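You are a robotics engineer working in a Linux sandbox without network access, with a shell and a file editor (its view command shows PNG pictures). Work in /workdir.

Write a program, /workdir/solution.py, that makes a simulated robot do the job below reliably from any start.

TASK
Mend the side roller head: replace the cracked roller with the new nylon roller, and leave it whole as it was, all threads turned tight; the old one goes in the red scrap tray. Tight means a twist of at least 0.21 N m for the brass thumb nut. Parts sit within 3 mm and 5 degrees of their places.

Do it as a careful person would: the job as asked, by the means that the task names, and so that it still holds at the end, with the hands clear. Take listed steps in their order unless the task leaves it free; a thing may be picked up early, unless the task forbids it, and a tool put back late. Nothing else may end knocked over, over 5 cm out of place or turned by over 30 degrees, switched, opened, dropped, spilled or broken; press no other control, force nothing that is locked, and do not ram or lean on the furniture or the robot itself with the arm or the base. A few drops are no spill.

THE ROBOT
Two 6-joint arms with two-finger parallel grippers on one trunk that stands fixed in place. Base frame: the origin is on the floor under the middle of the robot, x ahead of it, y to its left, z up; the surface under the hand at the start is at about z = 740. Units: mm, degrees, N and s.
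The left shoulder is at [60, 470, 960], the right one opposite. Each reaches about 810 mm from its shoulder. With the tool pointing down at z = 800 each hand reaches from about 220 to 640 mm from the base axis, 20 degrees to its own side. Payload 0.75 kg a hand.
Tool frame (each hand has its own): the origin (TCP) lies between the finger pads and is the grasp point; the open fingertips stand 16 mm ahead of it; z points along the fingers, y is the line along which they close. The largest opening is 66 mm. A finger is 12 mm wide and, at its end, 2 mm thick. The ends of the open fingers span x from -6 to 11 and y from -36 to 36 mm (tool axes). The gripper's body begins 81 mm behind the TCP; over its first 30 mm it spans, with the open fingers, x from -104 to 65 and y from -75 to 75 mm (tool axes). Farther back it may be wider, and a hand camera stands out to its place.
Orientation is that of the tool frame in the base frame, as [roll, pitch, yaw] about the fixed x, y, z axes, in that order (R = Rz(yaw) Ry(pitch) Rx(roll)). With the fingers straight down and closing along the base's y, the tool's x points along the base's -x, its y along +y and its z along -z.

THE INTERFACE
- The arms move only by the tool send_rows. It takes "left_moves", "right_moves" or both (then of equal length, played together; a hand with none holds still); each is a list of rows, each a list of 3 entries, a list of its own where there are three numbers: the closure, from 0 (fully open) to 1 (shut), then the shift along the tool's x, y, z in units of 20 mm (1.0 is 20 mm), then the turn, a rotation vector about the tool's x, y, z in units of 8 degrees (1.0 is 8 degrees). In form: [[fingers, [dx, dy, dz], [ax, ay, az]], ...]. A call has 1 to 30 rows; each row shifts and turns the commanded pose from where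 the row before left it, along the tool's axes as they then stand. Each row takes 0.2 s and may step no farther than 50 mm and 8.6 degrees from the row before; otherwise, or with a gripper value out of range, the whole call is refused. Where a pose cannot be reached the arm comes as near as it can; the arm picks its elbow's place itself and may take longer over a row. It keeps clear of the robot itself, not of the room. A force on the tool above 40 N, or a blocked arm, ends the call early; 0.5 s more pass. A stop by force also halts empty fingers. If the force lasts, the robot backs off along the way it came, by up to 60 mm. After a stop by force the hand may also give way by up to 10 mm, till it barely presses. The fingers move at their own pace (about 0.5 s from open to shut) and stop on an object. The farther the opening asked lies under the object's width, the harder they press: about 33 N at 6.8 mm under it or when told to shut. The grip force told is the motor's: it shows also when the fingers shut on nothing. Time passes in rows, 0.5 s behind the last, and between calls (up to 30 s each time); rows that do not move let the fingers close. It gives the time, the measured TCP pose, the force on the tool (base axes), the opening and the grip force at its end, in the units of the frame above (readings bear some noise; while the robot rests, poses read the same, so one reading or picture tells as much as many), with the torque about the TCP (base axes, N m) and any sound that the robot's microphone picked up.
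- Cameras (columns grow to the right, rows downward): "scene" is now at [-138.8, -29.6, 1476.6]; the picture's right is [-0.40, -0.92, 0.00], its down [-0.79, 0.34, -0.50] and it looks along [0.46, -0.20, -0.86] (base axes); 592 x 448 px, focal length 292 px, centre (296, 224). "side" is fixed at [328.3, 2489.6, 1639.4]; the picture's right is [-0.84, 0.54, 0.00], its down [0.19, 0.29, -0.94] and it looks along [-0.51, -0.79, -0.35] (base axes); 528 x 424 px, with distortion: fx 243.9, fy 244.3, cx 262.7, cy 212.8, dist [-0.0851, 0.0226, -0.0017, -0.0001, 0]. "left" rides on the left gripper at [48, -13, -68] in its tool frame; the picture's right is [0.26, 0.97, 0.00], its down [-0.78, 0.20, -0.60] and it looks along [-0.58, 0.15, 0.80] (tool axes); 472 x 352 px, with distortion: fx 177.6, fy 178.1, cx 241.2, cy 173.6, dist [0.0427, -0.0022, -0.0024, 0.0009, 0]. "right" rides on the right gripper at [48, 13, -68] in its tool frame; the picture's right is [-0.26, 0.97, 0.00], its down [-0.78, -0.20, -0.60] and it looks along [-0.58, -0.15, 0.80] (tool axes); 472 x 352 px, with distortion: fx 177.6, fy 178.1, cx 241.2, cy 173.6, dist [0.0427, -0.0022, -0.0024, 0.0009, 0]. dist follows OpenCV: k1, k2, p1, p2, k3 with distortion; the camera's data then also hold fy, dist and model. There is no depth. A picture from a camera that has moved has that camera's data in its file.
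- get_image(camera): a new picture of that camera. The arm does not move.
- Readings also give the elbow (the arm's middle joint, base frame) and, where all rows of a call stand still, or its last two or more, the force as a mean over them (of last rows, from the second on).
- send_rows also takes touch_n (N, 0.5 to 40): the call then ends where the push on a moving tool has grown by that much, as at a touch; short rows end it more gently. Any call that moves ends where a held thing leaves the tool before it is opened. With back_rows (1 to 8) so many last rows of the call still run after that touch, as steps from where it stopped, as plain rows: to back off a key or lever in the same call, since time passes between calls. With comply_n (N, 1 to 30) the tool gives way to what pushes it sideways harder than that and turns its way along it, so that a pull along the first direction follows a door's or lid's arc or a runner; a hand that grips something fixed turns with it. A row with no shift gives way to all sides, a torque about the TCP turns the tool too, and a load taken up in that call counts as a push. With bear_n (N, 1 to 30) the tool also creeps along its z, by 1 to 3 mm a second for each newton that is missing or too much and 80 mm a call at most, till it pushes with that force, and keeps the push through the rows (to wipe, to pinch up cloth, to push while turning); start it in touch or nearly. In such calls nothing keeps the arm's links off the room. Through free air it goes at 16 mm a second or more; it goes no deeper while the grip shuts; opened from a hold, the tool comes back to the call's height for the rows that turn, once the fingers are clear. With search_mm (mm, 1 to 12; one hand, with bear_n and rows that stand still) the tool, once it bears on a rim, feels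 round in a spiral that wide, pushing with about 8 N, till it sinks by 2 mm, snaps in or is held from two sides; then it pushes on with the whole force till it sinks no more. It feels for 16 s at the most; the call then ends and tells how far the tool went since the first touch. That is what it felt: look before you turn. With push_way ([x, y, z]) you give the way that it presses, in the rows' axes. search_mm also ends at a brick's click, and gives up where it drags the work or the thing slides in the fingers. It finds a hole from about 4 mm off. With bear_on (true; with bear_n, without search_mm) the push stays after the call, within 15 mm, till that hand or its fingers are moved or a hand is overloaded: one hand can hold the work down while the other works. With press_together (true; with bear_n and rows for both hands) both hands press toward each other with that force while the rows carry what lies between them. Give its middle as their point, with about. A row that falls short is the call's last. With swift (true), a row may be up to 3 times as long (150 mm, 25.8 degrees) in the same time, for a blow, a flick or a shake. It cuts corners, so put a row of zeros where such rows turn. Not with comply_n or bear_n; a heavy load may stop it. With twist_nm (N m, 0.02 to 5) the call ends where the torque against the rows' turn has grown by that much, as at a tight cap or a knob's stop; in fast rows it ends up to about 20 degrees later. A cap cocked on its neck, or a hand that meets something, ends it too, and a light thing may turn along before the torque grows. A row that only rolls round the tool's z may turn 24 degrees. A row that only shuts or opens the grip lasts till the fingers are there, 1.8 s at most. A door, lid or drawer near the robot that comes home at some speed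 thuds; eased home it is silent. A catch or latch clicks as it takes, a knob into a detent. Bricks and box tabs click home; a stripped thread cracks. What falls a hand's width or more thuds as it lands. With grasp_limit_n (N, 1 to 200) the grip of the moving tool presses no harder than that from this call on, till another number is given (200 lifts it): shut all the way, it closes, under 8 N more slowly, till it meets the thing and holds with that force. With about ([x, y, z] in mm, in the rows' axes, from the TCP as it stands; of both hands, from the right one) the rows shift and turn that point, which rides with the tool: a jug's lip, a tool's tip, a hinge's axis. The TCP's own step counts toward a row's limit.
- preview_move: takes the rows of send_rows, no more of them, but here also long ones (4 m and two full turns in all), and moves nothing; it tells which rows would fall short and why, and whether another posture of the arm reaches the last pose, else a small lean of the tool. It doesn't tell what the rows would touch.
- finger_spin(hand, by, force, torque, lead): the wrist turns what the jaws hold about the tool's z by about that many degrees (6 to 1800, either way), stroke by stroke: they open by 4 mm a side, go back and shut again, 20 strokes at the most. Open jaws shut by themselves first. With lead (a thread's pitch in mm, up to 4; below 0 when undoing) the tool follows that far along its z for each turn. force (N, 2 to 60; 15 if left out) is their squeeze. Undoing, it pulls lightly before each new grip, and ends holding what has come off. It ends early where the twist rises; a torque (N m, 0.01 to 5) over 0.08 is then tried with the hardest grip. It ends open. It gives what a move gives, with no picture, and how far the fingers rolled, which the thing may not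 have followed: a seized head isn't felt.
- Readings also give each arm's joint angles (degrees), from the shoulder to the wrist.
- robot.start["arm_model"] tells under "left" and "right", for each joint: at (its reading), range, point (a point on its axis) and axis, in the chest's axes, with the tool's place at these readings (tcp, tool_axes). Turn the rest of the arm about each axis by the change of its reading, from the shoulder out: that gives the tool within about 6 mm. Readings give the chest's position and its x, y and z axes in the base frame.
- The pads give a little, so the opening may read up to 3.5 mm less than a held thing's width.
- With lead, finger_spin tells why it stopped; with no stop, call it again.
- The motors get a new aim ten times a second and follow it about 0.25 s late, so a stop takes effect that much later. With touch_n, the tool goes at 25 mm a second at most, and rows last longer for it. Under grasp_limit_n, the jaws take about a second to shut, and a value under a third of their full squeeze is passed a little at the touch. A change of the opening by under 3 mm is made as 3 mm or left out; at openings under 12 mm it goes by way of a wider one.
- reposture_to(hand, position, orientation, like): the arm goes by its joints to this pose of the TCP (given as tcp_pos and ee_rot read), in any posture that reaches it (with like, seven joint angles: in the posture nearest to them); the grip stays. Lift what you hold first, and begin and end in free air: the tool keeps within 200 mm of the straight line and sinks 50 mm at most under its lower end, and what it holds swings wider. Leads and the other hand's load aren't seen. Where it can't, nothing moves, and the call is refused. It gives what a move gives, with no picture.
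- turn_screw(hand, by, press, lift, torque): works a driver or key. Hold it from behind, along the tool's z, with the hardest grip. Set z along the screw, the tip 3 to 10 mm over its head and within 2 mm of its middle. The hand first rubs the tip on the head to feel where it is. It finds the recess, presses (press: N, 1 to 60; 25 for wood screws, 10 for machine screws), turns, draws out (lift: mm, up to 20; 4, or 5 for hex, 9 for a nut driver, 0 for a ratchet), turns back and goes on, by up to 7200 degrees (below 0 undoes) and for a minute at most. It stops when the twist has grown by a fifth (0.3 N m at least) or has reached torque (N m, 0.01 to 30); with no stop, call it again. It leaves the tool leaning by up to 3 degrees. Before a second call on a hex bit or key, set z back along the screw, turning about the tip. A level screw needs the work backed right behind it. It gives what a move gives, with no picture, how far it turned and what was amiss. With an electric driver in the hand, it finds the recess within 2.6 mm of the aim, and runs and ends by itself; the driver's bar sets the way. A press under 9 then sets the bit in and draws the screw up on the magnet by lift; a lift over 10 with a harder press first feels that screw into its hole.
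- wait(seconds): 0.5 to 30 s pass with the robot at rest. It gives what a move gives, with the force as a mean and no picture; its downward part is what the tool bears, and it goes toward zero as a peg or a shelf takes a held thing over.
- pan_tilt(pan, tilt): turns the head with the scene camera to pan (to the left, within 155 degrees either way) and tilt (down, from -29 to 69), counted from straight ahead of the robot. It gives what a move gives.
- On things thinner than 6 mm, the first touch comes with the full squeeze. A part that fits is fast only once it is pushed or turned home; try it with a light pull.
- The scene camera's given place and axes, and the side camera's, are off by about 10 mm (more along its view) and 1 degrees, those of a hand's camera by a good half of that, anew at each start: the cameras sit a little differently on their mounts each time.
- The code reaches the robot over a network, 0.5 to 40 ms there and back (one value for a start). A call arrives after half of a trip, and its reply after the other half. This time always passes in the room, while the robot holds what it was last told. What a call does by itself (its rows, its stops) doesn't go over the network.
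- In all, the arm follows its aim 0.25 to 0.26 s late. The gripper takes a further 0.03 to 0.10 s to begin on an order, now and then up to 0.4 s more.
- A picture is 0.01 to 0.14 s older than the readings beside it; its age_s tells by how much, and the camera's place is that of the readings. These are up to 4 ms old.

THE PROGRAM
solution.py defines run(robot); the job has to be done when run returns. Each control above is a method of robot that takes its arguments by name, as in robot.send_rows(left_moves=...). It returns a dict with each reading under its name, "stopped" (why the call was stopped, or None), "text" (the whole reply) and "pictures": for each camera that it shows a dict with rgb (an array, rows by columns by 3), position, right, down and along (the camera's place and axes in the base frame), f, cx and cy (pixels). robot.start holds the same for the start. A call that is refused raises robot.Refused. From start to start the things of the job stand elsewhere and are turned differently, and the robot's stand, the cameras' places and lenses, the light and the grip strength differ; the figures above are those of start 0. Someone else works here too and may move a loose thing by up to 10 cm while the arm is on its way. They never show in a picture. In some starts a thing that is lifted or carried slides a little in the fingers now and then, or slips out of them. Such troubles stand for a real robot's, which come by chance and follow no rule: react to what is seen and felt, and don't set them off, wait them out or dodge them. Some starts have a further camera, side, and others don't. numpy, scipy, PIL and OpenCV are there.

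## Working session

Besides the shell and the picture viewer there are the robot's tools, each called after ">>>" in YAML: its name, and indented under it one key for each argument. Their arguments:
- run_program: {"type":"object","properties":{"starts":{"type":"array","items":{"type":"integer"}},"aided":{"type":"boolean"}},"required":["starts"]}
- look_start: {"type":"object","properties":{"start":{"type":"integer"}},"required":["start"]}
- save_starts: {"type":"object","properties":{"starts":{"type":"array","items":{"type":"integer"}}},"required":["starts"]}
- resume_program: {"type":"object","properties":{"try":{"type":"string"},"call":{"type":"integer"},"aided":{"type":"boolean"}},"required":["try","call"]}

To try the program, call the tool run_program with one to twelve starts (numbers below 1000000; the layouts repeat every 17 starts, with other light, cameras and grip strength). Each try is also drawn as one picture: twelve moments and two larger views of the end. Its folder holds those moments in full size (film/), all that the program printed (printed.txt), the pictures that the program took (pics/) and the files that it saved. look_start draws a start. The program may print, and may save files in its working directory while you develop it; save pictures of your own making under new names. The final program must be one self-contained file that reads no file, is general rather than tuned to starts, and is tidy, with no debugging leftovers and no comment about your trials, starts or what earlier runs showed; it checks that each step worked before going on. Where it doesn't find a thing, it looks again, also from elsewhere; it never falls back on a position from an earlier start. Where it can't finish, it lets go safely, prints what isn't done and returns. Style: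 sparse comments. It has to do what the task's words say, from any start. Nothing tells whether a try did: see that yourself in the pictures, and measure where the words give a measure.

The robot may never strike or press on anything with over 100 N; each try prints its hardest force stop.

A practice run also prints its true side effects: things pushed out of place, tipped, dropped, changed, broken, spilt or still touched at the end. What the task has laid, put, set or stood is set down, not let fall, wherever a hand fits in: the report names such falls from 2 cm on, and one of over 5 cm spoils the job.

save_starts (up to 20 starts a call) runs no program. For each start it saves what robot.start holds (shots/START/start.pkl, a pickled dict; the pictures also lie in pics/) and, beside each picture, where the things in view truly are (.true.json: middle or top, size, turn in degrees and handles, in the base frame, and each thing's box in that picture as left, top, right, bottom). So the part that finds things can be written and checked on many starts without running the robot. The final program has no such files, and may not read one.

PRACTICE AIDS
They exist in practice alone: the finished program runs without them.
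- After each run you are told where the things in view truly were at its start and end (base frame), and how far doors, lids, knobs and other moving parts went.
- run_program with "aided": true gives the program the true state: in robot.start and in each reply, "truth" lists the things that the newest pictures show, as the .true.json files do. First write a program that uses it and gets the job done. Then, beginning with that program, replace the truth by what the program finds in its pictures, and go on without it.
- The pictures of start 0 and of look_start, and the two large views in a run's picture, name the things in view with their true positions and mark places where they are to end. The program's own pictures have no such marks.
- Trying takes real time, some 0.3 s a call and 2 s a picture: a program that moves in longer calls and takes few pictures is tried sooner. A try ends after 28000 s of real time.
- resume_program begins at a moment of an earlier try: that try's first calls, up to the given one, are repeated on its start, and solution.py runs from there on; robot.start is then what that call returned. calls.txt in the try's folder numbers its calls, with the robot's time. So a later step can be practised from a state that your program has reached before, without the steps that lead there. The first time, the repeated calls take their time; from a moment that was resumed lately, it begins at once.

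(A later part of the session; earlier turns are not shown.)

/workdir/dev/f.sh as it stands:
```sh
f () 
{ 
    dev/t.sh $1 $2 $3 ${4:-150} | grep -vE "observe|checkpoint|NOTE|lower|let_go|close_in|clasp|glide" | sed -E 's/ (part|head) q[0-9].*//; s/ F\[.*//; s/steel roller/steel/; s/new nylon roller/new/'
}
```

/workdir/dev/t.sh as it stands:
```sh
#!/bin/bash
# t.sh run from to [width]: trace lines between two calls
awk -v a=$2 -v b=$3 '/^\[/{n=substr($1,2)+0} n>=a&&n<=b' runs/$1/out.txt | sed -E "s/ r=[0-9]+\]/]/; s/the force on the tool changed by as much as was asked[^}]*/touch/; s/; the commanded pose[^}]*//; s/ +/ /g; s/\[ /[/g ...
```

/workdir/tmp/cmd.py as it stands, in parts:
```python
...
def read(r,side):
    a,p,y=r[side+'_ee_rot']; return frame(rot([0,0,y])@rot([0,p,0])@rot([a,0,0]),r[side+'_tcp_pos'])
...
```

```bash
cd /workdir && grep -E "RESULT|DROPPED|FAIL|fail|Trying|ALL DONE" runs/070_start84/out.txt | cut -c1-200; . dev/f.sh; f 070_start84 0 400 | head -70
```

```text
[0 t=707 r=376] FAILED TRY: resumed
Trying again because resumed.
[78 t=1050 r=701] FAILED TRY: the steel roller is not to be seen
Trying again because the steel roller is not to be seen.
[163 t=1392 r=1029] FAILED TRY: the steel roller is not to be seen
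Trying again because the steel roller is not to be seen.
[192 t=1440 r=1062] FAILED TRY: a part has slipped in the right hand
Trying again because a part has slipped in the right hand.
[212 t=1492 r=1113] RESULT ok steel roller 212
[212 t=1492 r=1113] ALL DONE
[0 t=707] resuming 069_start84 22_346 346 5
[0 t=707] FAILED TRY: resumed
Trying again because resumed.
[4 t=712] free_hand -> None
[6 t=714] spot R steel [-98. -27.2 0.] fit_any_way -> False [-98. -27.2 0.] tilt0 TRUE [-55. -19. 23.]t151
[8 t=717] sightings R steel -> ([43.4 124.3 129.8] [-59.5 -16.2 -1.4]) tilt77 tilt0 TRUE [-55. -19. 23.]t151
[11 t=740] spot L steel [43.4 124.3 129.8] fit_any_way -> False [-98. -27.2 0.] tilt0 TRUE [-65. -18. 25.]t151
[14 t=749] spot R steel [-59.5 -16.2 -1.4] fit_any_way -> False [-98. -27.2 0.] tilt0 TRUE [-55. -19. 23.]t151
[16 t=753] sightings R steel -> ([-59. -16.1 -2.5] [-299.9 113.8 19.]) tilt0 tilt77 TRUE [-55. -19. 23.]t151
[18 t=773] spot R steel [-59. -16.1 -2.5] fit_any_way -> False [-98. -27.2 0.] tilt0 TRUE [-55. -19. 23.]t151
[21 t=783] spot L steel [-299.9 113.8 19.] fit_any_way -> True [-300.4 119.2 17.] tilt77 TRUE [-65. -18. 25.]t151
[21 t=783] any_grip steel R -> None 
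[21 t=783] any_hold steel -> (L (0 0.39 45)) 
[24 t=788] spot L steel [-300.4 119.2 17.] fit_part -> False [-300.4 119.2 17.] tilt77 TRUE [-65. -18. 25.]t151
[25 t=790] shove steel -> None
[28 t=801] spot R steel [-300.4 119.2 17.] fit_any_way -> False [-300.4 119.2 17.] tilt77 TRUE
[30 t=806] sightings R steel -> ([14.4 33.3 123.2] [-77.6 -33.3 21.8]) tilt77 tilt77 TRUE [-55. -19. 23.]t151
[32 t=822] spot R steel [14.4 33.3 123.2] fit_any_way -> False [-300.4 119.2 17.] tilt77 TRUE
[34 t=825] spot R steel [-77.6 -33.3 21.8] fit_any_way -> False [-300.4 119.2 17.] tilt77 TRUE [-55. -19. 23.]t151
[36 t=829] sightings R steel -> ([-72.6 3. 18.6] [-299.7 111.7 20.1] [-284.3 272. 18.6]) tilt77 tilt77 tilt77 TRUE [-55. -19. 23.]t151
[38 t=848] spot R steel [-72.6 3. 18.6] fit_any_way -> False [-300.4 119.2 17.] tilt77 TRUE [-55. -19. 23.]t151
[41 t=858] spot L steel [-284.3 272. 18.6] fit_any_way -> False [-300.4 119.2 17.] tilt77 TRUE [-65. -18. 25.]t151
[43 t=863] sightings L steel -> ([31.7 116.4 121.8] [-1.9 159.2 18.3]) tilt77 tilt77 TRUE [-65. -18. 25.]t151
[45 t=879] spot L steel [31.7 116.4 121.8] fit_any_way -> False [-300.4 119.2 17.] tilt77 TRUE [-65. -18. 25.]t151
[47 t=882] spot L steel [-1.9 159.2 18.3] fit_any_way -> False [-300.4 119.2 17.] tilt77 TRUE [-65. -18. 25.]t151
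[50 t=889] sightings R steel -> ([6.5 90.6 130.1] [-285.5 139.9 17.8]) tilt77 tilt77 TRUE [-55. -19. 23.]t151
[53 t=909] spot L steel [6.5 90.6 130.1] fit_any_way -> False [-300.4 119.2 17.] tilt77 TRUE [-65. -18. 25.]t151
[56 t=919] spot R steel [-285.5 139.9 17.8] fit_any_way -> False [-300.4 119.2 17.] tilt77 TRUE [-55. -19. 23.]t151
[59 t=927] sightings L steel -> () TRUE [-65. -18. 25.]t151
[61 t=942] sightings L steel -> ([-67.6 -17.1 33.9] [-53.7 10.6 41.2]) tilt153 tilt153 TRUE [-65. -18. 25.]t151
[64 t=966] spot R steel [-53.7 10.6 41.2] fit_any_way -> False [-300.4 119.2 17.] tilt77 TRUE [-55. -19. 23.]t151
[66 t=970] sightings R steel -> ([-59.5 -6.6 10.9]) tilt26 TRUE [-55. -19. 23.]t151
[68 t=992] sightings R steel -> ([-62. -7.3 22.2]) tilt77 TRUE [-55. -19. 23.]t151
[70 t=1010] sightings R steel -> () TRUE [-54. -19. 23.]t151
[72 t=1028] sightings R steel -> ([25.8 -372. 18.6] [-9. -372. 18.] [64.2 -255.5 16.4]) tilt77 tilt77 tilt73 TRUE [-54. -19. 23.]t151
[74 t=1044] spot R steel [25.8 -372. 18.6] fit_any_way -> False [-300.4 119.2 17.] tilt77 TRUE [-54. -19. 23.]t151
[76 t=1047] spot R steel [-9. -372. 18.] fit_any_way -> False [-300.4 119.2 17.] tilt77 TRUE [-54. -19. 23.]t151
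[78 t=1050] spot R steel [64.2 -255.5 16.4] fit_any_way -> False [-300.4 119.2 17.] tilt77 TRUE [-54. -19. 23.]t151
[78 t=1050] make_handy R steel RAISED Failed the steel roller is not to be seen
[78 t=1050] FAILED TRY: the steel is not to be seen
Trying again because the steel is not to be seen.
[82 t=1056] free_hand -> None
[85 t=1064] spot L steel [-300.4 119.2 17.] fit_any_way -> True [-300.6 124.9 15.2] tilt77 TRUE
[85 t=1064] any_grip steel R -> None 
[85 t=1064] any_hold steel -> (L (0 359.80 45)) 
[88 t=1069] spot L steel [-300.6 124.9 15.2] fit_part -> False [-300.6 124.9 15.2] tilt77 TRUE
[89 t=1071] shove steel -> None
[92 t=1082] spot R steel [-300.6 124.9 15.2] fit_any_way -> False [-300.6 124.9 15.2] tilt77 TRUE
[94 t=1087] sightings R steel -> ([17.2 35.4 121.4] [42.2 80.6 121.2] [-10.1 4.1 126.4]) tilt77 tilt77 tilt77 TRUE [-54. -19. 23.]t151
[96 t=1102] spot R steel [17.2 35.4 121.4] fit_any_way -> False [-300.6 124.9 15.2] tilt77 TRUE
[98 t=1104] spot R steel [42.2 80.6 121.2] fit_any_way -> False [-300.6 124.9 15.2] tilt77 TRUE
[100 t=1106] spot R steel [-10.1 4.1 126.4] fit_any_way -> False [-300.6 124.9 15.2] tilt77 TRUE [-54. -19. 23.]t151
[102 t=1110] sightings R steel -> ([-59.5 -15.9 -1.8] [-300.8 278.4 19.8] [-300.2 114.3 19.4]) tilt0 tilt77 tilt77 TRUE [-54. -19. 23.]t151 par
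[104 t=1128] spot R steel [-59.5 -15.9 -1.8] fit_any_way -> True [-60.6 -21. 32.8] tilt154 TRUE [-54. -19. 23.]t151
[104 t=1128] any_grip steel R -> (R (-50 45 0)) 
[107 t=1134] spot R steel [-60.6 -21. 32.8] fit_part -> False [-60.6 -21. 32.8] tilt154 TRUE [-54. -19. 23.]t151
[107 t=1134] pick_up R steel (-50 45 0) -> False tcp[-65.5 -11.7 64.1] w66.0
[109 t=1138] spot R steel [-60.6 -21. 32.8] fit_any_way -> True [-46.5 -6.5 18.9] tilt77 TRUE [-54. -19. 23.]t151
[109 t=1138] any_grip steel R -> (R (-11.98 21 6)) 
[112 t=1143] spot R steel [-46.5 -6.5 18.9] fit_part -> False [-46.5 -6.5 18.9] tilt77 TRUE [-54. -19. 23.]t151
[112 t=1143] pick_up R steel (-11.98 21 6) -> False tcp[-67. -19.3 73.5] w66.0
[114 t=1146] spot R steel [-46.5 -6.5 18.9] fit_any_way -> True [-60. -20.8 31.9] tilt154 TRUE [-54. -19. 23.]t151
[114 t=1146] any_grip steel R -> (R (-50 39 0)) 
[117 t=1152] spot R steel [-60. -20.8 31.9] fit_part -> False [-60. -20.8 31.9] tilt154 TRUE [-54. -19. 23.]t151
[117 t=1152] pick_up R steel (-50 39 0) -> False tcp[-64.7 -11. 62.7] w66.0
[119 t=1156] sightings R steel -> () TRUE [-54. -19. 23.]t151
[121 t=1172] sightings R steel -> ([-59.5 -15.8 -1.3] [-300. 114. 19.3]) tilt0 tilt77 TRUE [-54. -19. 23.]t151
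[123 t=1190] sightings R steel -> ([42.2 -14. 131.9] [20.4 119.7 124.3] [39.6 115. 131.3]) tilt77 tilt77 tilt180 TRUE [-54. -19. 23.]t151 part 
[125 t=1207] spot R steel [42.2 -14. 131.9] fit_any_way -> False [-60. -20.8 31.9] tilt154 TRUE
[128 t=1216] spot L steel [20.4 119.7 124.3] fit_any_way -> False [-60. -20.8 31.9] tilt154 TRUE [-65. -18. 25.]t151
```

>>> resume_program:
  try: "069_start82"
  call: 300
  aided: true

```text
start 82: the program ran to its end; ended at 681 s after 54 calls; force stops 0; side effects: none; picture: runs/071_start82/film.png
truly, at the start (base frame, mm): nylon roller middle [450.0, 15.0, 784.0], turned -90.0 degrees; steel roller middle [450.0, 15.0, 818.0], turned -90.0 degrees; nylon roller middle [333.0, 153.0, 760.0], turned -20.0 degrees; steel roller middle [450.0, -70.0, 818.0], turned -90.0 degrees; nylon roller middle [450.0, -155.0, 784.0], turned -90.0 degrees; steel roller middle [450.0, -155.0, 818.0], turned -90.0 degrees; tie bar middle [450.0, -70.0, 839.0], turned -90.0 degrees; brass thumb nut middle [450.0, 15.0, 853.0], turned -90.0 degrees; brass thumb nut middle [450.0, -155.0, 853.0], turned -90.0 degrees; cracked roller middle [450.0, -70.0, 784.0], turned -90.0 degrees; former scrap top [465.0, -345.0, 744.0], turned -90.0 degrees; red scrap tray middle [465.0, -345.0, 755.0], turned -90.0 degrees
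truly, at the end (base frame, mm): nylon roller middle [450.0, 15.0, 784.0], turned -90.0 degrees; steel roller middle [450.0, 15.0, 818.0], turned -90.0 degrees; nylon roller middle [328.0, 69.0, 760.0], turned -53.0 degrees; steel roller middle [249.0, 90.0, 754.0], turned 56.0 degrees; brass thumb nut middle [373.0, 149.0, 748.0], turned -132.0 degrees; cracked roller middle [450.0, -70.0, 784.0], turned -90.0 degrees; hose spigot middle [433.0, 336.0, 765.0], turned -90.0 degrees; drain plug middle [443.0, 408.0, 765.0], turned -90.0 degrees; vent cap middle [573.0, 336.0, 757.0], turned 90.0 degrees
```

>>> resume_program:
  try: "069_start81"
  call: 588
  aided: true

```text
start 81: the program ran to its end; ended at 1269 s after 81 calls; force stops 0; side effects: none; picture: runs/072_start81/film.png
truly, at the start (base frame, mm): nylon roller middle [450.0, 15.0, 784.0], turned -90.0 degrees; steel roller middle [450.0, 15.0, 818.0], turned -90.0 degrees; nylon roller middle [400.0, 114.0, 760.0], turned 136.0 degrees; steel roller middle [450.0, -70.0, 818.0], turned -90.0 degrees; nylon roller middle [450.0, -155.0, 784.0], turned -90.0 degrees; steel roller middle [450.0, -155.0, 818.0], turned -90.0 degrees; tie bar middle [450.0, -70.0, 839.0], turned -90.0 degrees; brass thumb nut middle [450.0, 15.0, 853.0], turned -90.0 degrees; brass thumb nut middle [450.0, -155.0, 853.0], turned -90.0 degrees; cracked roller middle [450.0, -70.0, 784.0], turned -90.0 degrees; former scrap top [465.0, -345.0, 744.0], turned -90.0 degrees; red scrap tray middle [465.0, -345.0, 755.0], turned -90.0 degrees; hose spigot middle [433.0, 336.0, 765.0], turned -90.0 degrees; drain plug middle [442.0, 408.0, 765.0], turned -90.0 degrees; vent cap middle [573.0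, 336.0, 757.0], turned 90.0 degrees
truly, at the end (base frame, mm): nylon roller middle [450.0, 15.0, 784.0], turned -90.0 degrees; steel roller middle [450.0, 16.0, 818.0], turned -90.0 degrees; nylon roller middle [325.0, -8.0, 760.0], turned -156.0 degrees; nylon roller middle [450.0, -155.0, 784.0], turned -90.0 degrees; steel roller middle [450.0, -155.0, 818.0], turned -90.0 degrees; tie bar middle [344.0, -369.0, 746.0], turned -90.0 degrees; brass thumb nut middle [372.0, 129.0, 748.0], turned -14.0 degrees; brass thumb nut middle [268.0, 87.0, 748.0], turned -45.0 degrees; cracked roller middle [284.0, -45.0, 760.0], turned -74.0 degrees; former scrap top [465.0, -345.0, 744.0], turned -90.0 degrees; hose spigot middle [433.0, 336.0, 765.0], turned -90.0 degrees; red scrap tray middle [465.0, -345.0, 755.0], turned -90.0 degrees; roller leaflet middle [786.0, 24.0, 873.0], turned -99.0 degrees
```

```bash
cd /workdir && for r in 071_start82 072_start81; do echo == $r; grep -E "RESULT|DROPPED|FAIL|fail|Trying|ALL DONE" runs/$r/out.txt | cut -c1-200; done; . dev/f.sh; f 072_start81 0 400 | cut -c1-170 | head -60; grep -E "RESULT|DROPPED|FAILED" runs/069_start81/out.txt | cut -c1-160
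```

```text
== 071_start82
[0 t=560 r=294] FAILED TRY: resumed
Trying again because resumed.
[54 t=681 r=391] RESULT ok steel roller 54
[54 t=681 r=391] ALL DONE
== 072_start81
[0 t=1089 r=559] FAILED TRY: resumed
Trying again because resumed.
[81 t=1269 r=688] RESULT ok left thumb nut 81
[81 t=1269 r=688] ALL DONE
[0 t=1089] resuming 069_start81 29_588 588 4
[0 t=1089] FAILED TRY: resumed
Trying again because resumed.
[4 t=1093] free_hand -> None
[6 t=1096] spot L left thumb nut [-77.3 167.6 0.] fit_any_way -> False [-77.3 167.6 0.] tilt0 TRUE [-76. 250. 11.]t180 [-179. 159. 11.]t0
[8 t=1100] sightings L left thumb nut -> ([-78.1 247.6 15.]) tilt180 TRUE [-76. 250. 11.]t180 [-179. 159. 11.]t0
[10 t=1125] spot L left thumb nut [-78.1 247.6 15.] fit_any_way -> True [-78.9 248. 16.7] tilt180 TRUE [-76. 250. 11.]t180 [-179. 159. 11.]t0
[10 t=1125] any_grip left thumb nut L -> (L (50 -39 0)) 
[13 t=1130] spot L left thumb nut [-78.9 248. 16.7] fit_part -> True [-79.8 248.2 17.1] tilt180 TRUE [-76. 250. 11.]t180 [-179. 159. 11.]t0
[18 t=1135] pick_up L left thumb nut (50 -39 0) -> True tcp[-72.6 247.9 41.3] w28.9 load[-80.9 247. 40.8] tilt[178.7 20.5]
[24 t=1146] set_down L [-108.5 207.8 16.3] -> True tcp[-109.2 208. 69.] w48.8
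[26 t=1149] spot L left thumb nut [-109. 206.5 17.6] fit_any_way -> True [-99.7 207.7 16.9] tilt90 TRUE [-97. 201. 18.]t90 [-179. 159. 11.]t0
[26 t=1149] any_grip left thumb nut L -> (R (15.08 33 0)) 
[30 t=1160] spot R left thumb nut [-99.7 207.7 16.9] fit_part -> True [-101. 206.4 18.8] tilt90 TRUE [-93. 195. 14.]t90 [-175. 154. 8.]t0
[35 t=1166] pick_up R left thumb nut (15.08 33 0) -> True tcp[-103.6 189.8 47.3] w28.3 load[-101.6 204.4 39.6] tilt[83.4 -34.3]
[41 t=1181] set_down R [-197.6 -79.6 2.1] -> True tcp[-195.8 -78.5 64.2] w49.3
[44 t=1190] spot L left thumb nut [-198.9 -79.4 5.7] fit_any_way -> True [-196.2 -78.5 2.3] tilt0 TRUE [-192. -78. 11.]t0
[44 t=1190] any_grip left thumb nut L -> (R (125 3 0)) 
[48 t=1204] spot R left thumb nut [-196.2 -78.5 2.3] fit_part -> True [-198.3 -80. 2.6] tilt0 TRUE [-190. -83. 9.]t0
[53 t=1210] pick_up R left thumb nut (125 3 0) -> True tcp[-197.1 -80.5 49.5] w28.9 load[-198.5 -80.8 31.2] tilt[-0.1 -0.]
[60 t=1224] set_down R [-110. 100. 0.] -> True tcp[-111.7 96.5 58.9] w49.1
[63 t=1234] spot L left thumb nut [-108.4 102.7 4.7] fit_any_way -> True [-110.4 97.3 6.1] tilt35 TRUE [-104. 103. 14.]t36 [-179. 159. 11.]t0
[63 t=1234] any_grip left thumb nut L -> (R (3.16 -3 0)) 
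[67 t=1245] spot R left thumb nut [-110.4 97.3 6.1] fit_part -> True [-111.2 96.6 7.3] tilt35 TRUE [-100. 97. 11.]t36 [-175. 154. 8.]t0
[72 t=1250] pick_up R left thumb nut (3.16 -3 0) -> True tcp[-111.1 99.3 45.4] w28.3 load[-114.3 93.2 27.1] tilt[-34. 16.6]
[78 t=1260] set_down R [-80. 200. 0.] -> True tcp[-85.3 188.6 56.] w49.3
[81 t=1269] spot L left thumb nut [-80. 199.7 3.2] fit_any_way -> True [-78.9 199.9 0.2] tilt0 TRUE [-75. 202. 11.]t0 [-179. 159. 11.]t0
[81 t=1269] make_handy L left thumb nut -> (0 0 0) tcp[-93.5 228.3 87.7] w48.8
[81 t=1269] RESULT ok left thumb nut 81
[81 t=1269] ALL DONE
[174 t=344 r=289] DROPPED left thumb nut from [-97.3 222.7  50.4] tilt [  4. -14.   0.]
[174 t=344 r=289] FAILED TRY: test drop
[212 t=403 r=333] RESULT ok left thumb nut 39
[224 t=422 r=345] DROPPED right thumb nut from [-131.3 -124.6   50.4] tilt [-0.  0. -0.]
[224 t=422 r=345] FAILED TRY: test drop
[230 t=429 r=349] RESULT ok right thumb nut 7
[241 t=445 r=361] DROPPED steel roller from [-124.1  -33.9   57.1] tilt [-1.  6.  0.]
[241 t=445 r=361] FAILED TRY: test drop
[251 t=472 r=396] RESULT ok steel roller 11
[262 t=490 r=410] DROPPED new nylon roller from [  0.   0. 135.] tilt [-2.  1.  0.]
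[262 t=490 r=410] FAILED TRY: test drop
[286 t=520 r=435] RESULT ok new nylon roller 25
[297 t=538 r=447] DROPPED tie bar from [-133.5 -252.4   50.9] tilt [-14.  -0.  -0.]
[297 t=538 r=447] FAILED TRY: test drop
[319 t=567 r=468] RESULT ok tie bar 23
[331 t=586 r=481] DROPPED left thumb nut from [-83.  204.   50.3] tilt [-16.   7.  -0.]
[331 t=586 r=481] FAILED TRY: test drop
[392 t=704 r=601] RESULT ok left thumb nut 62
[404 t=725 r=617] DROPPED right thumb nut from [-33.5 -94.8 134. ] tilt [-5. 15. -0.]
[404 t=725 r=617] FAILED TRY: test drop
[418 t=758 r=689] RESULT ok right thumb nut 15
[429 t=776 r=702] DROPPED steel roller from [-65.3 -28.5 134.1] tilt [-14.  18.  -0.]
[429 t=776 r=702] FAILED TRY: test drop
[496 t=900 r=855] RESULT ok steel roller 68
[514 t=938 r=880] DROPPED right thumb nut from [-79.1  62.1 124.8] tilt [-11. -18.  -0.]
[514 t=938 r=880] FAILED TRY: test drop
[576 t=1066 r=993] RESULT ok right thumb nut 63
[588 t=1089 r=1009] DROPPED left thumb nut from [-98.9 190.5  50.4] tilt [-2. 26.  0.]
[588 t=1089 r=1009] FAILED TRY: test drop
[697 t=1460 r=1601] FAILED TRY: the left thumb nut is not to be seen
[740 t=1691 r=1984] FAILED TRY: the left thumb nut is not to be seen
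[800 t=1989 r=2519] FAILED TRY: the left thumb nut is not to be seen
[847 t=2223 r=2881] FAILED TRY: the left thumb nut is not to be seen
[907 t=2503 r=3256] FAILED TRY: the left thumb nut is not to be seen
[907 t=2503 r=3256] RESULT LOST left thumb nut 320 the left thumb nut is not to be seen
```

View /workdir/runs/072_start81/film.png

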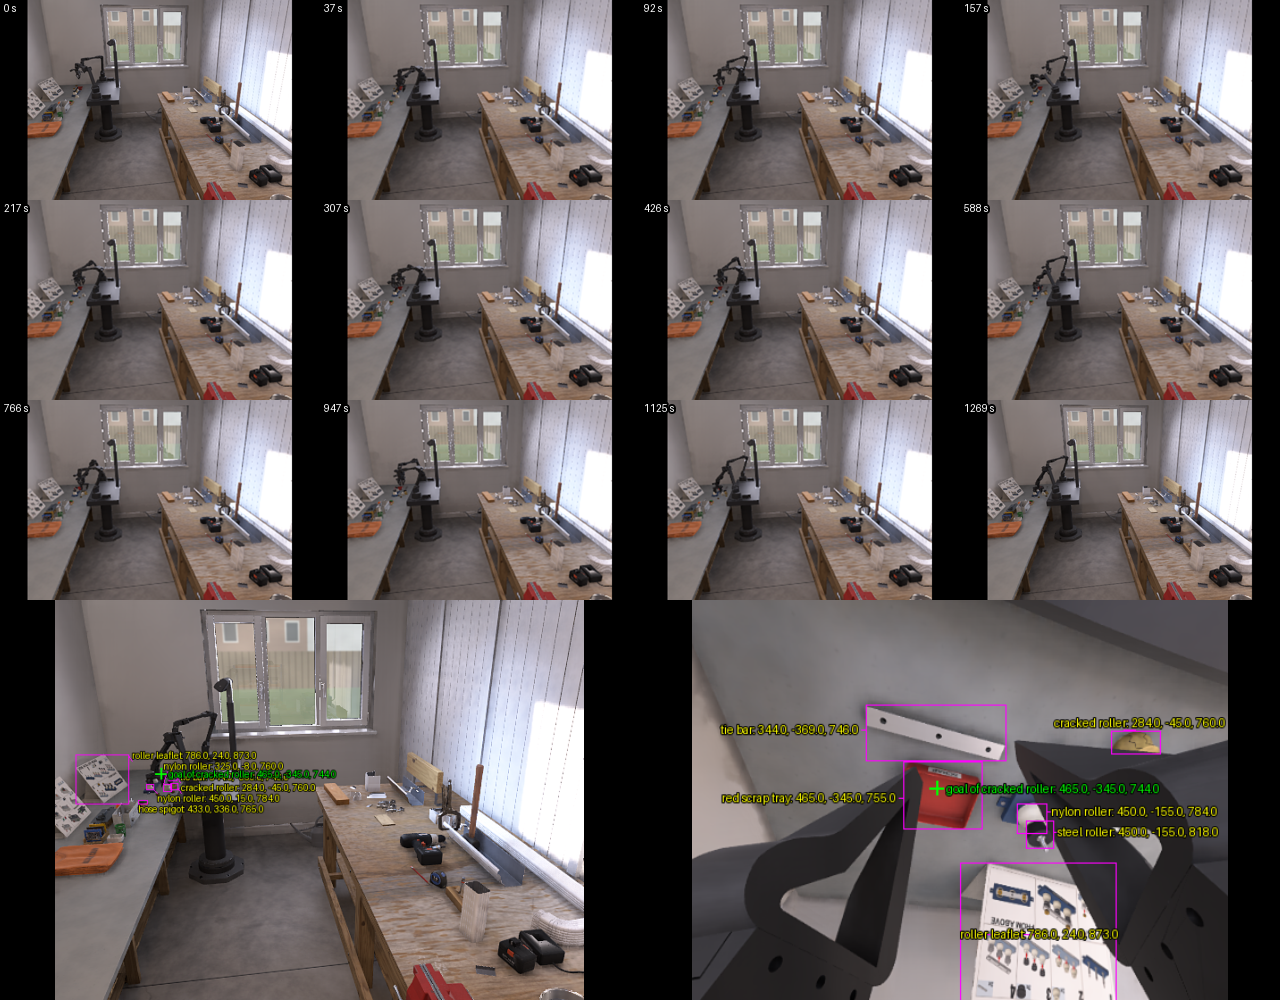

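```bash
cd /workdir && . dev/f.sh; f 069_start81 262 290 | cut -c1-190 | head -30; echo; f 070_start84 128 215 | cut -c1-190 | head -60
```

```text
[262 t=490] DROPPED new from [0. 0. 135.] tilt [-2. 1. 0.]
[262 t=490] FAILED TRY: test drop
Trying again because test drop.
[266 t=494] free_hand -> None
[268 t=496] pose_on_post R view new -> [-0.4 -0.4 25.2] tilt0.9
[277 t=506] reach_for R new [0. -0. 67.] -> None tcp[-1.2 -1.6 64.5] w66.0
[280 t=511] draw_off R new -> None tcp[-3.5 -3.6 152.2] w40.6 load[-2.5 -2.3 112.7] tilt[0. 0.]
[286 t=520] set_down R [-155. 40. 0.] -> True tcp[-156.6 34. 78.4] w66.0
[286 t=520] RESULT ok new 25
[288 t=525] spot R tie bar [-131.6 -296.9 4.2] fit_any_way -> True [-129.8 -296.3 1.5] tilt0 TRUE [-124. -299. 6.]t0
[288 t=525] make_handy R tie bar 0 -> (67.52 0 0) tcp[-132.6 -294.1 155.3] w66.0

[128 t=1216] spot L steel [20.4 119.7 124.3] fit_any_way -> False [-60. -20.8 31.9] tilt154 TRUE [-65. -18. 25.]t151
[130 t=1218] spot L steel [39.6 115. 131.3] fit_any_way -> False [-60. -20.8 31.9] tilt154 TRUE [-65. -18. 25.]t151
[133 t=1226] sightings R steel -> ([-61.4 -13.4 27.6]) tilt180 TRUE [-54. -19. 23.]t151
[136 t=1249] sightings L steel -> ([52.7 102.8 130.6]) tilt77 TRUE [-65. -18. 25.]t151
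[138 t=1266] spot L steel [52.7 102.8 130.6] fit_any_way -> False [-60. -20.8 31.9] tilt154 TRUE [-65. -18. 25.]t151
[141 t=1275] sightings R steel -> ([-67.9 -17. 37.3] [-1.5 -141.3 18.9]) tilt152 tilt77 TRUE [-54. -19. 23.]t151
[143 t=1294] spot R steel [-1.5 -141.3 18.9] fit_any_way -> False [-60. -20.8 31.9] tilt154 TRUE [-54. -19. 23.]t151
[146 t=1302] sightings L steel -> ([-67.4 -16.8 34.1]) tilt152 TRUE [-65. -18. 25.]t151
[149 t=1324] sightings R steel -> ([-87.4 -33.3 22.]) tilt77 TRUE [-54. -19. 23.]t151
[151 t=1343] spot R steel [-87.4 -33.3 22.] fit_any_way -> False [-60. -20.8 31.9] tilt154 TRUE [-54. -19. 23.]t151
[154 t=1350] sightings L steel -> () TRUE [-65. -18. 25.]t151
[157 t=1369] sightings R steel -> ([25.4 -371.8 17.2] [-7.7 -372.2 18.4] [-25.7 -372.1 18.]) tilt77 tilt77 tilt77 TRUE [-54. -19. 23.]t151 part
[159 t=1386] spot R steel [25.4 -371.8 17.2] fit_any_way -> False [-60. -20.8 31.9] tilt154 TRUE [-54. -19. 23.]t151
[161 t=1389] spot R steel [-7.7 -372.2 18.4] fit_any_way -> False [-60. -20.8 31.9] tilt154 TRUE [-54. -19. 23.]t151
[163 t=1392] spot R steel [-25.7 -372.1 18.] fit_any_way -> False [-60. -20.8 31.9] tilt154 TRUE [-54. -19. 23.]t151
[163 t=1392] make_handy R steel RAISED Failed the steel roller is not to be seen
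[163 t=1392] FAILED TRY: the steel is not to be seen
Trying again because the steel is not to be seen.
[167 t=1397] free_hand -> None
[169 t=1401] spot R steel [-60. -20.8 31.9] fit_any_way -> True [-66.9 -16. 34.6] tilt154 TRUE [-54. -19. 23.]t151
[169 t=1401] any_grip steel R -> (R (-50 15 0)) 
[172 t=1407] spot R steel [-66.9 -16. 34.6] fit_part -> True [-66.7 -16.4 31.4] tilt153 TRUE [-54. -19. 23.]t151
[177 t=1412] pick_up R steel (-50 15 0) -> True tcp[-59.9 -16.4 42.] w44.2 load[-69.7 -15.6 49.4] tilt[174.5 -12.7]
[183 t=1424] set_down R [-110. -120. 28.] -> True tcp[-113.6 -118.4 57.3] w66.0
[185 t=1429] spot R steel [-110.3 -122.4 28.6] fit_any_way -> True [-108.3 -121. 23.9] tilt180 TRUE [-103. -125. 19.]t178
[185 t=1429] any_grip steel R -> (R (75 -39 0)) 
[188 t=1435] spot R steel [-108.3 -121. 23.9] fit_part -> True [-109.8 -121.7 29.4] tilt180 TRUE [-103. -125. 19.]t178
[192 t=1440] pick_up R steel (75 -39 0) RAISED Failed a part has slipped in the right hand
[192 t=1440] make_handy R steel RAISED Failed a part has slipped in the right hand
[192 t=1440] FAILED TRY: a part has slipped in the right hand
Trying again because a part has slipped in the right hand.
[199 t=1453] set_down R [-132.5 -108.2 25.5] -> False tcp[-124.7 -120.2 64.9] w34.5 load[-132.4 -108.2 59.9] tilt[75.1 -106.4]
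[206 t=1467] set_down R [-137.3 -53.7 25.5] -> True tcp[-139. -38.5 81.5] w65.5
[206 t=1467] free_hand -> None
[208 t=1471] spot R steel [-135.5 -51.4 35.9] fit_any_way -> False [-135.5 -51.4 35.9] tilt95 TRUE [-125. -62. 15.]t0
[210 t=1474] sightings R steel -> ([-131.5 -58.9 0.3] [26.6 107.3 120.8] [31.2 90.2 131.7]) tilt0 tilt77 tilt77 TRUE [-125. -62. 15.]t0
[212 t=1492] spot R steel [-131.5 -58.9 0.3] fit_any_way -> True [-132.1 -58.3 0.9] tilt0 TRUE [-125. -62. 15.]t0
[212 t=1492] make_handy R steel -> (0 0 0) tcp[-155.4 -70.3 99.7] w65.5
[212 t=1492] RESULT ok steel 212
[212 t=1492] ALL DONE
```

```bash
cd /workdir && cat src/*.py > solution.py && python -c "import ast;ast.parse(open('solution.py').read())" && awk 'length>120' solution.py | wc -l && wc -l solution.py && cp solution.py tmp/solution_073.py && cp -r src tmp/src_073 && python - <<'E'
import ast,re
s=open('solution.py').read(); t=ast.parse(s)
names=set()
for n in ast.walk(t):
    if isinstance(n,(ast.FunctionDef,ast.ClassDef)): names.add(n.name)
    if isinstance(n,ast.Name) and isinstance(n.ctx,ast.Store): names.add(n.id)
    if isinstance(n,ast.Attribute) and isinstance(n.ctx,ast.Store): names.add(n.attr)
    if isinstance(n,ast.arg): names.add(n.arg)
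print([n for n in names if len(re.findall(r'\b'+n+r'\b',s))<2])
E
grep -nE "open\(|pickle|import " solution.py
```

```text
0
1755 solution.py
['run']
7:from functools import cached_property
8:from itertools import combinations, product
10:import cv2
11:import numpy as np
12:from scipy.ndimage import map_coordinates
939:    def swing_open(self, angle):
955:        self.swing_open(start)
987:        self.swing_open(0)
```

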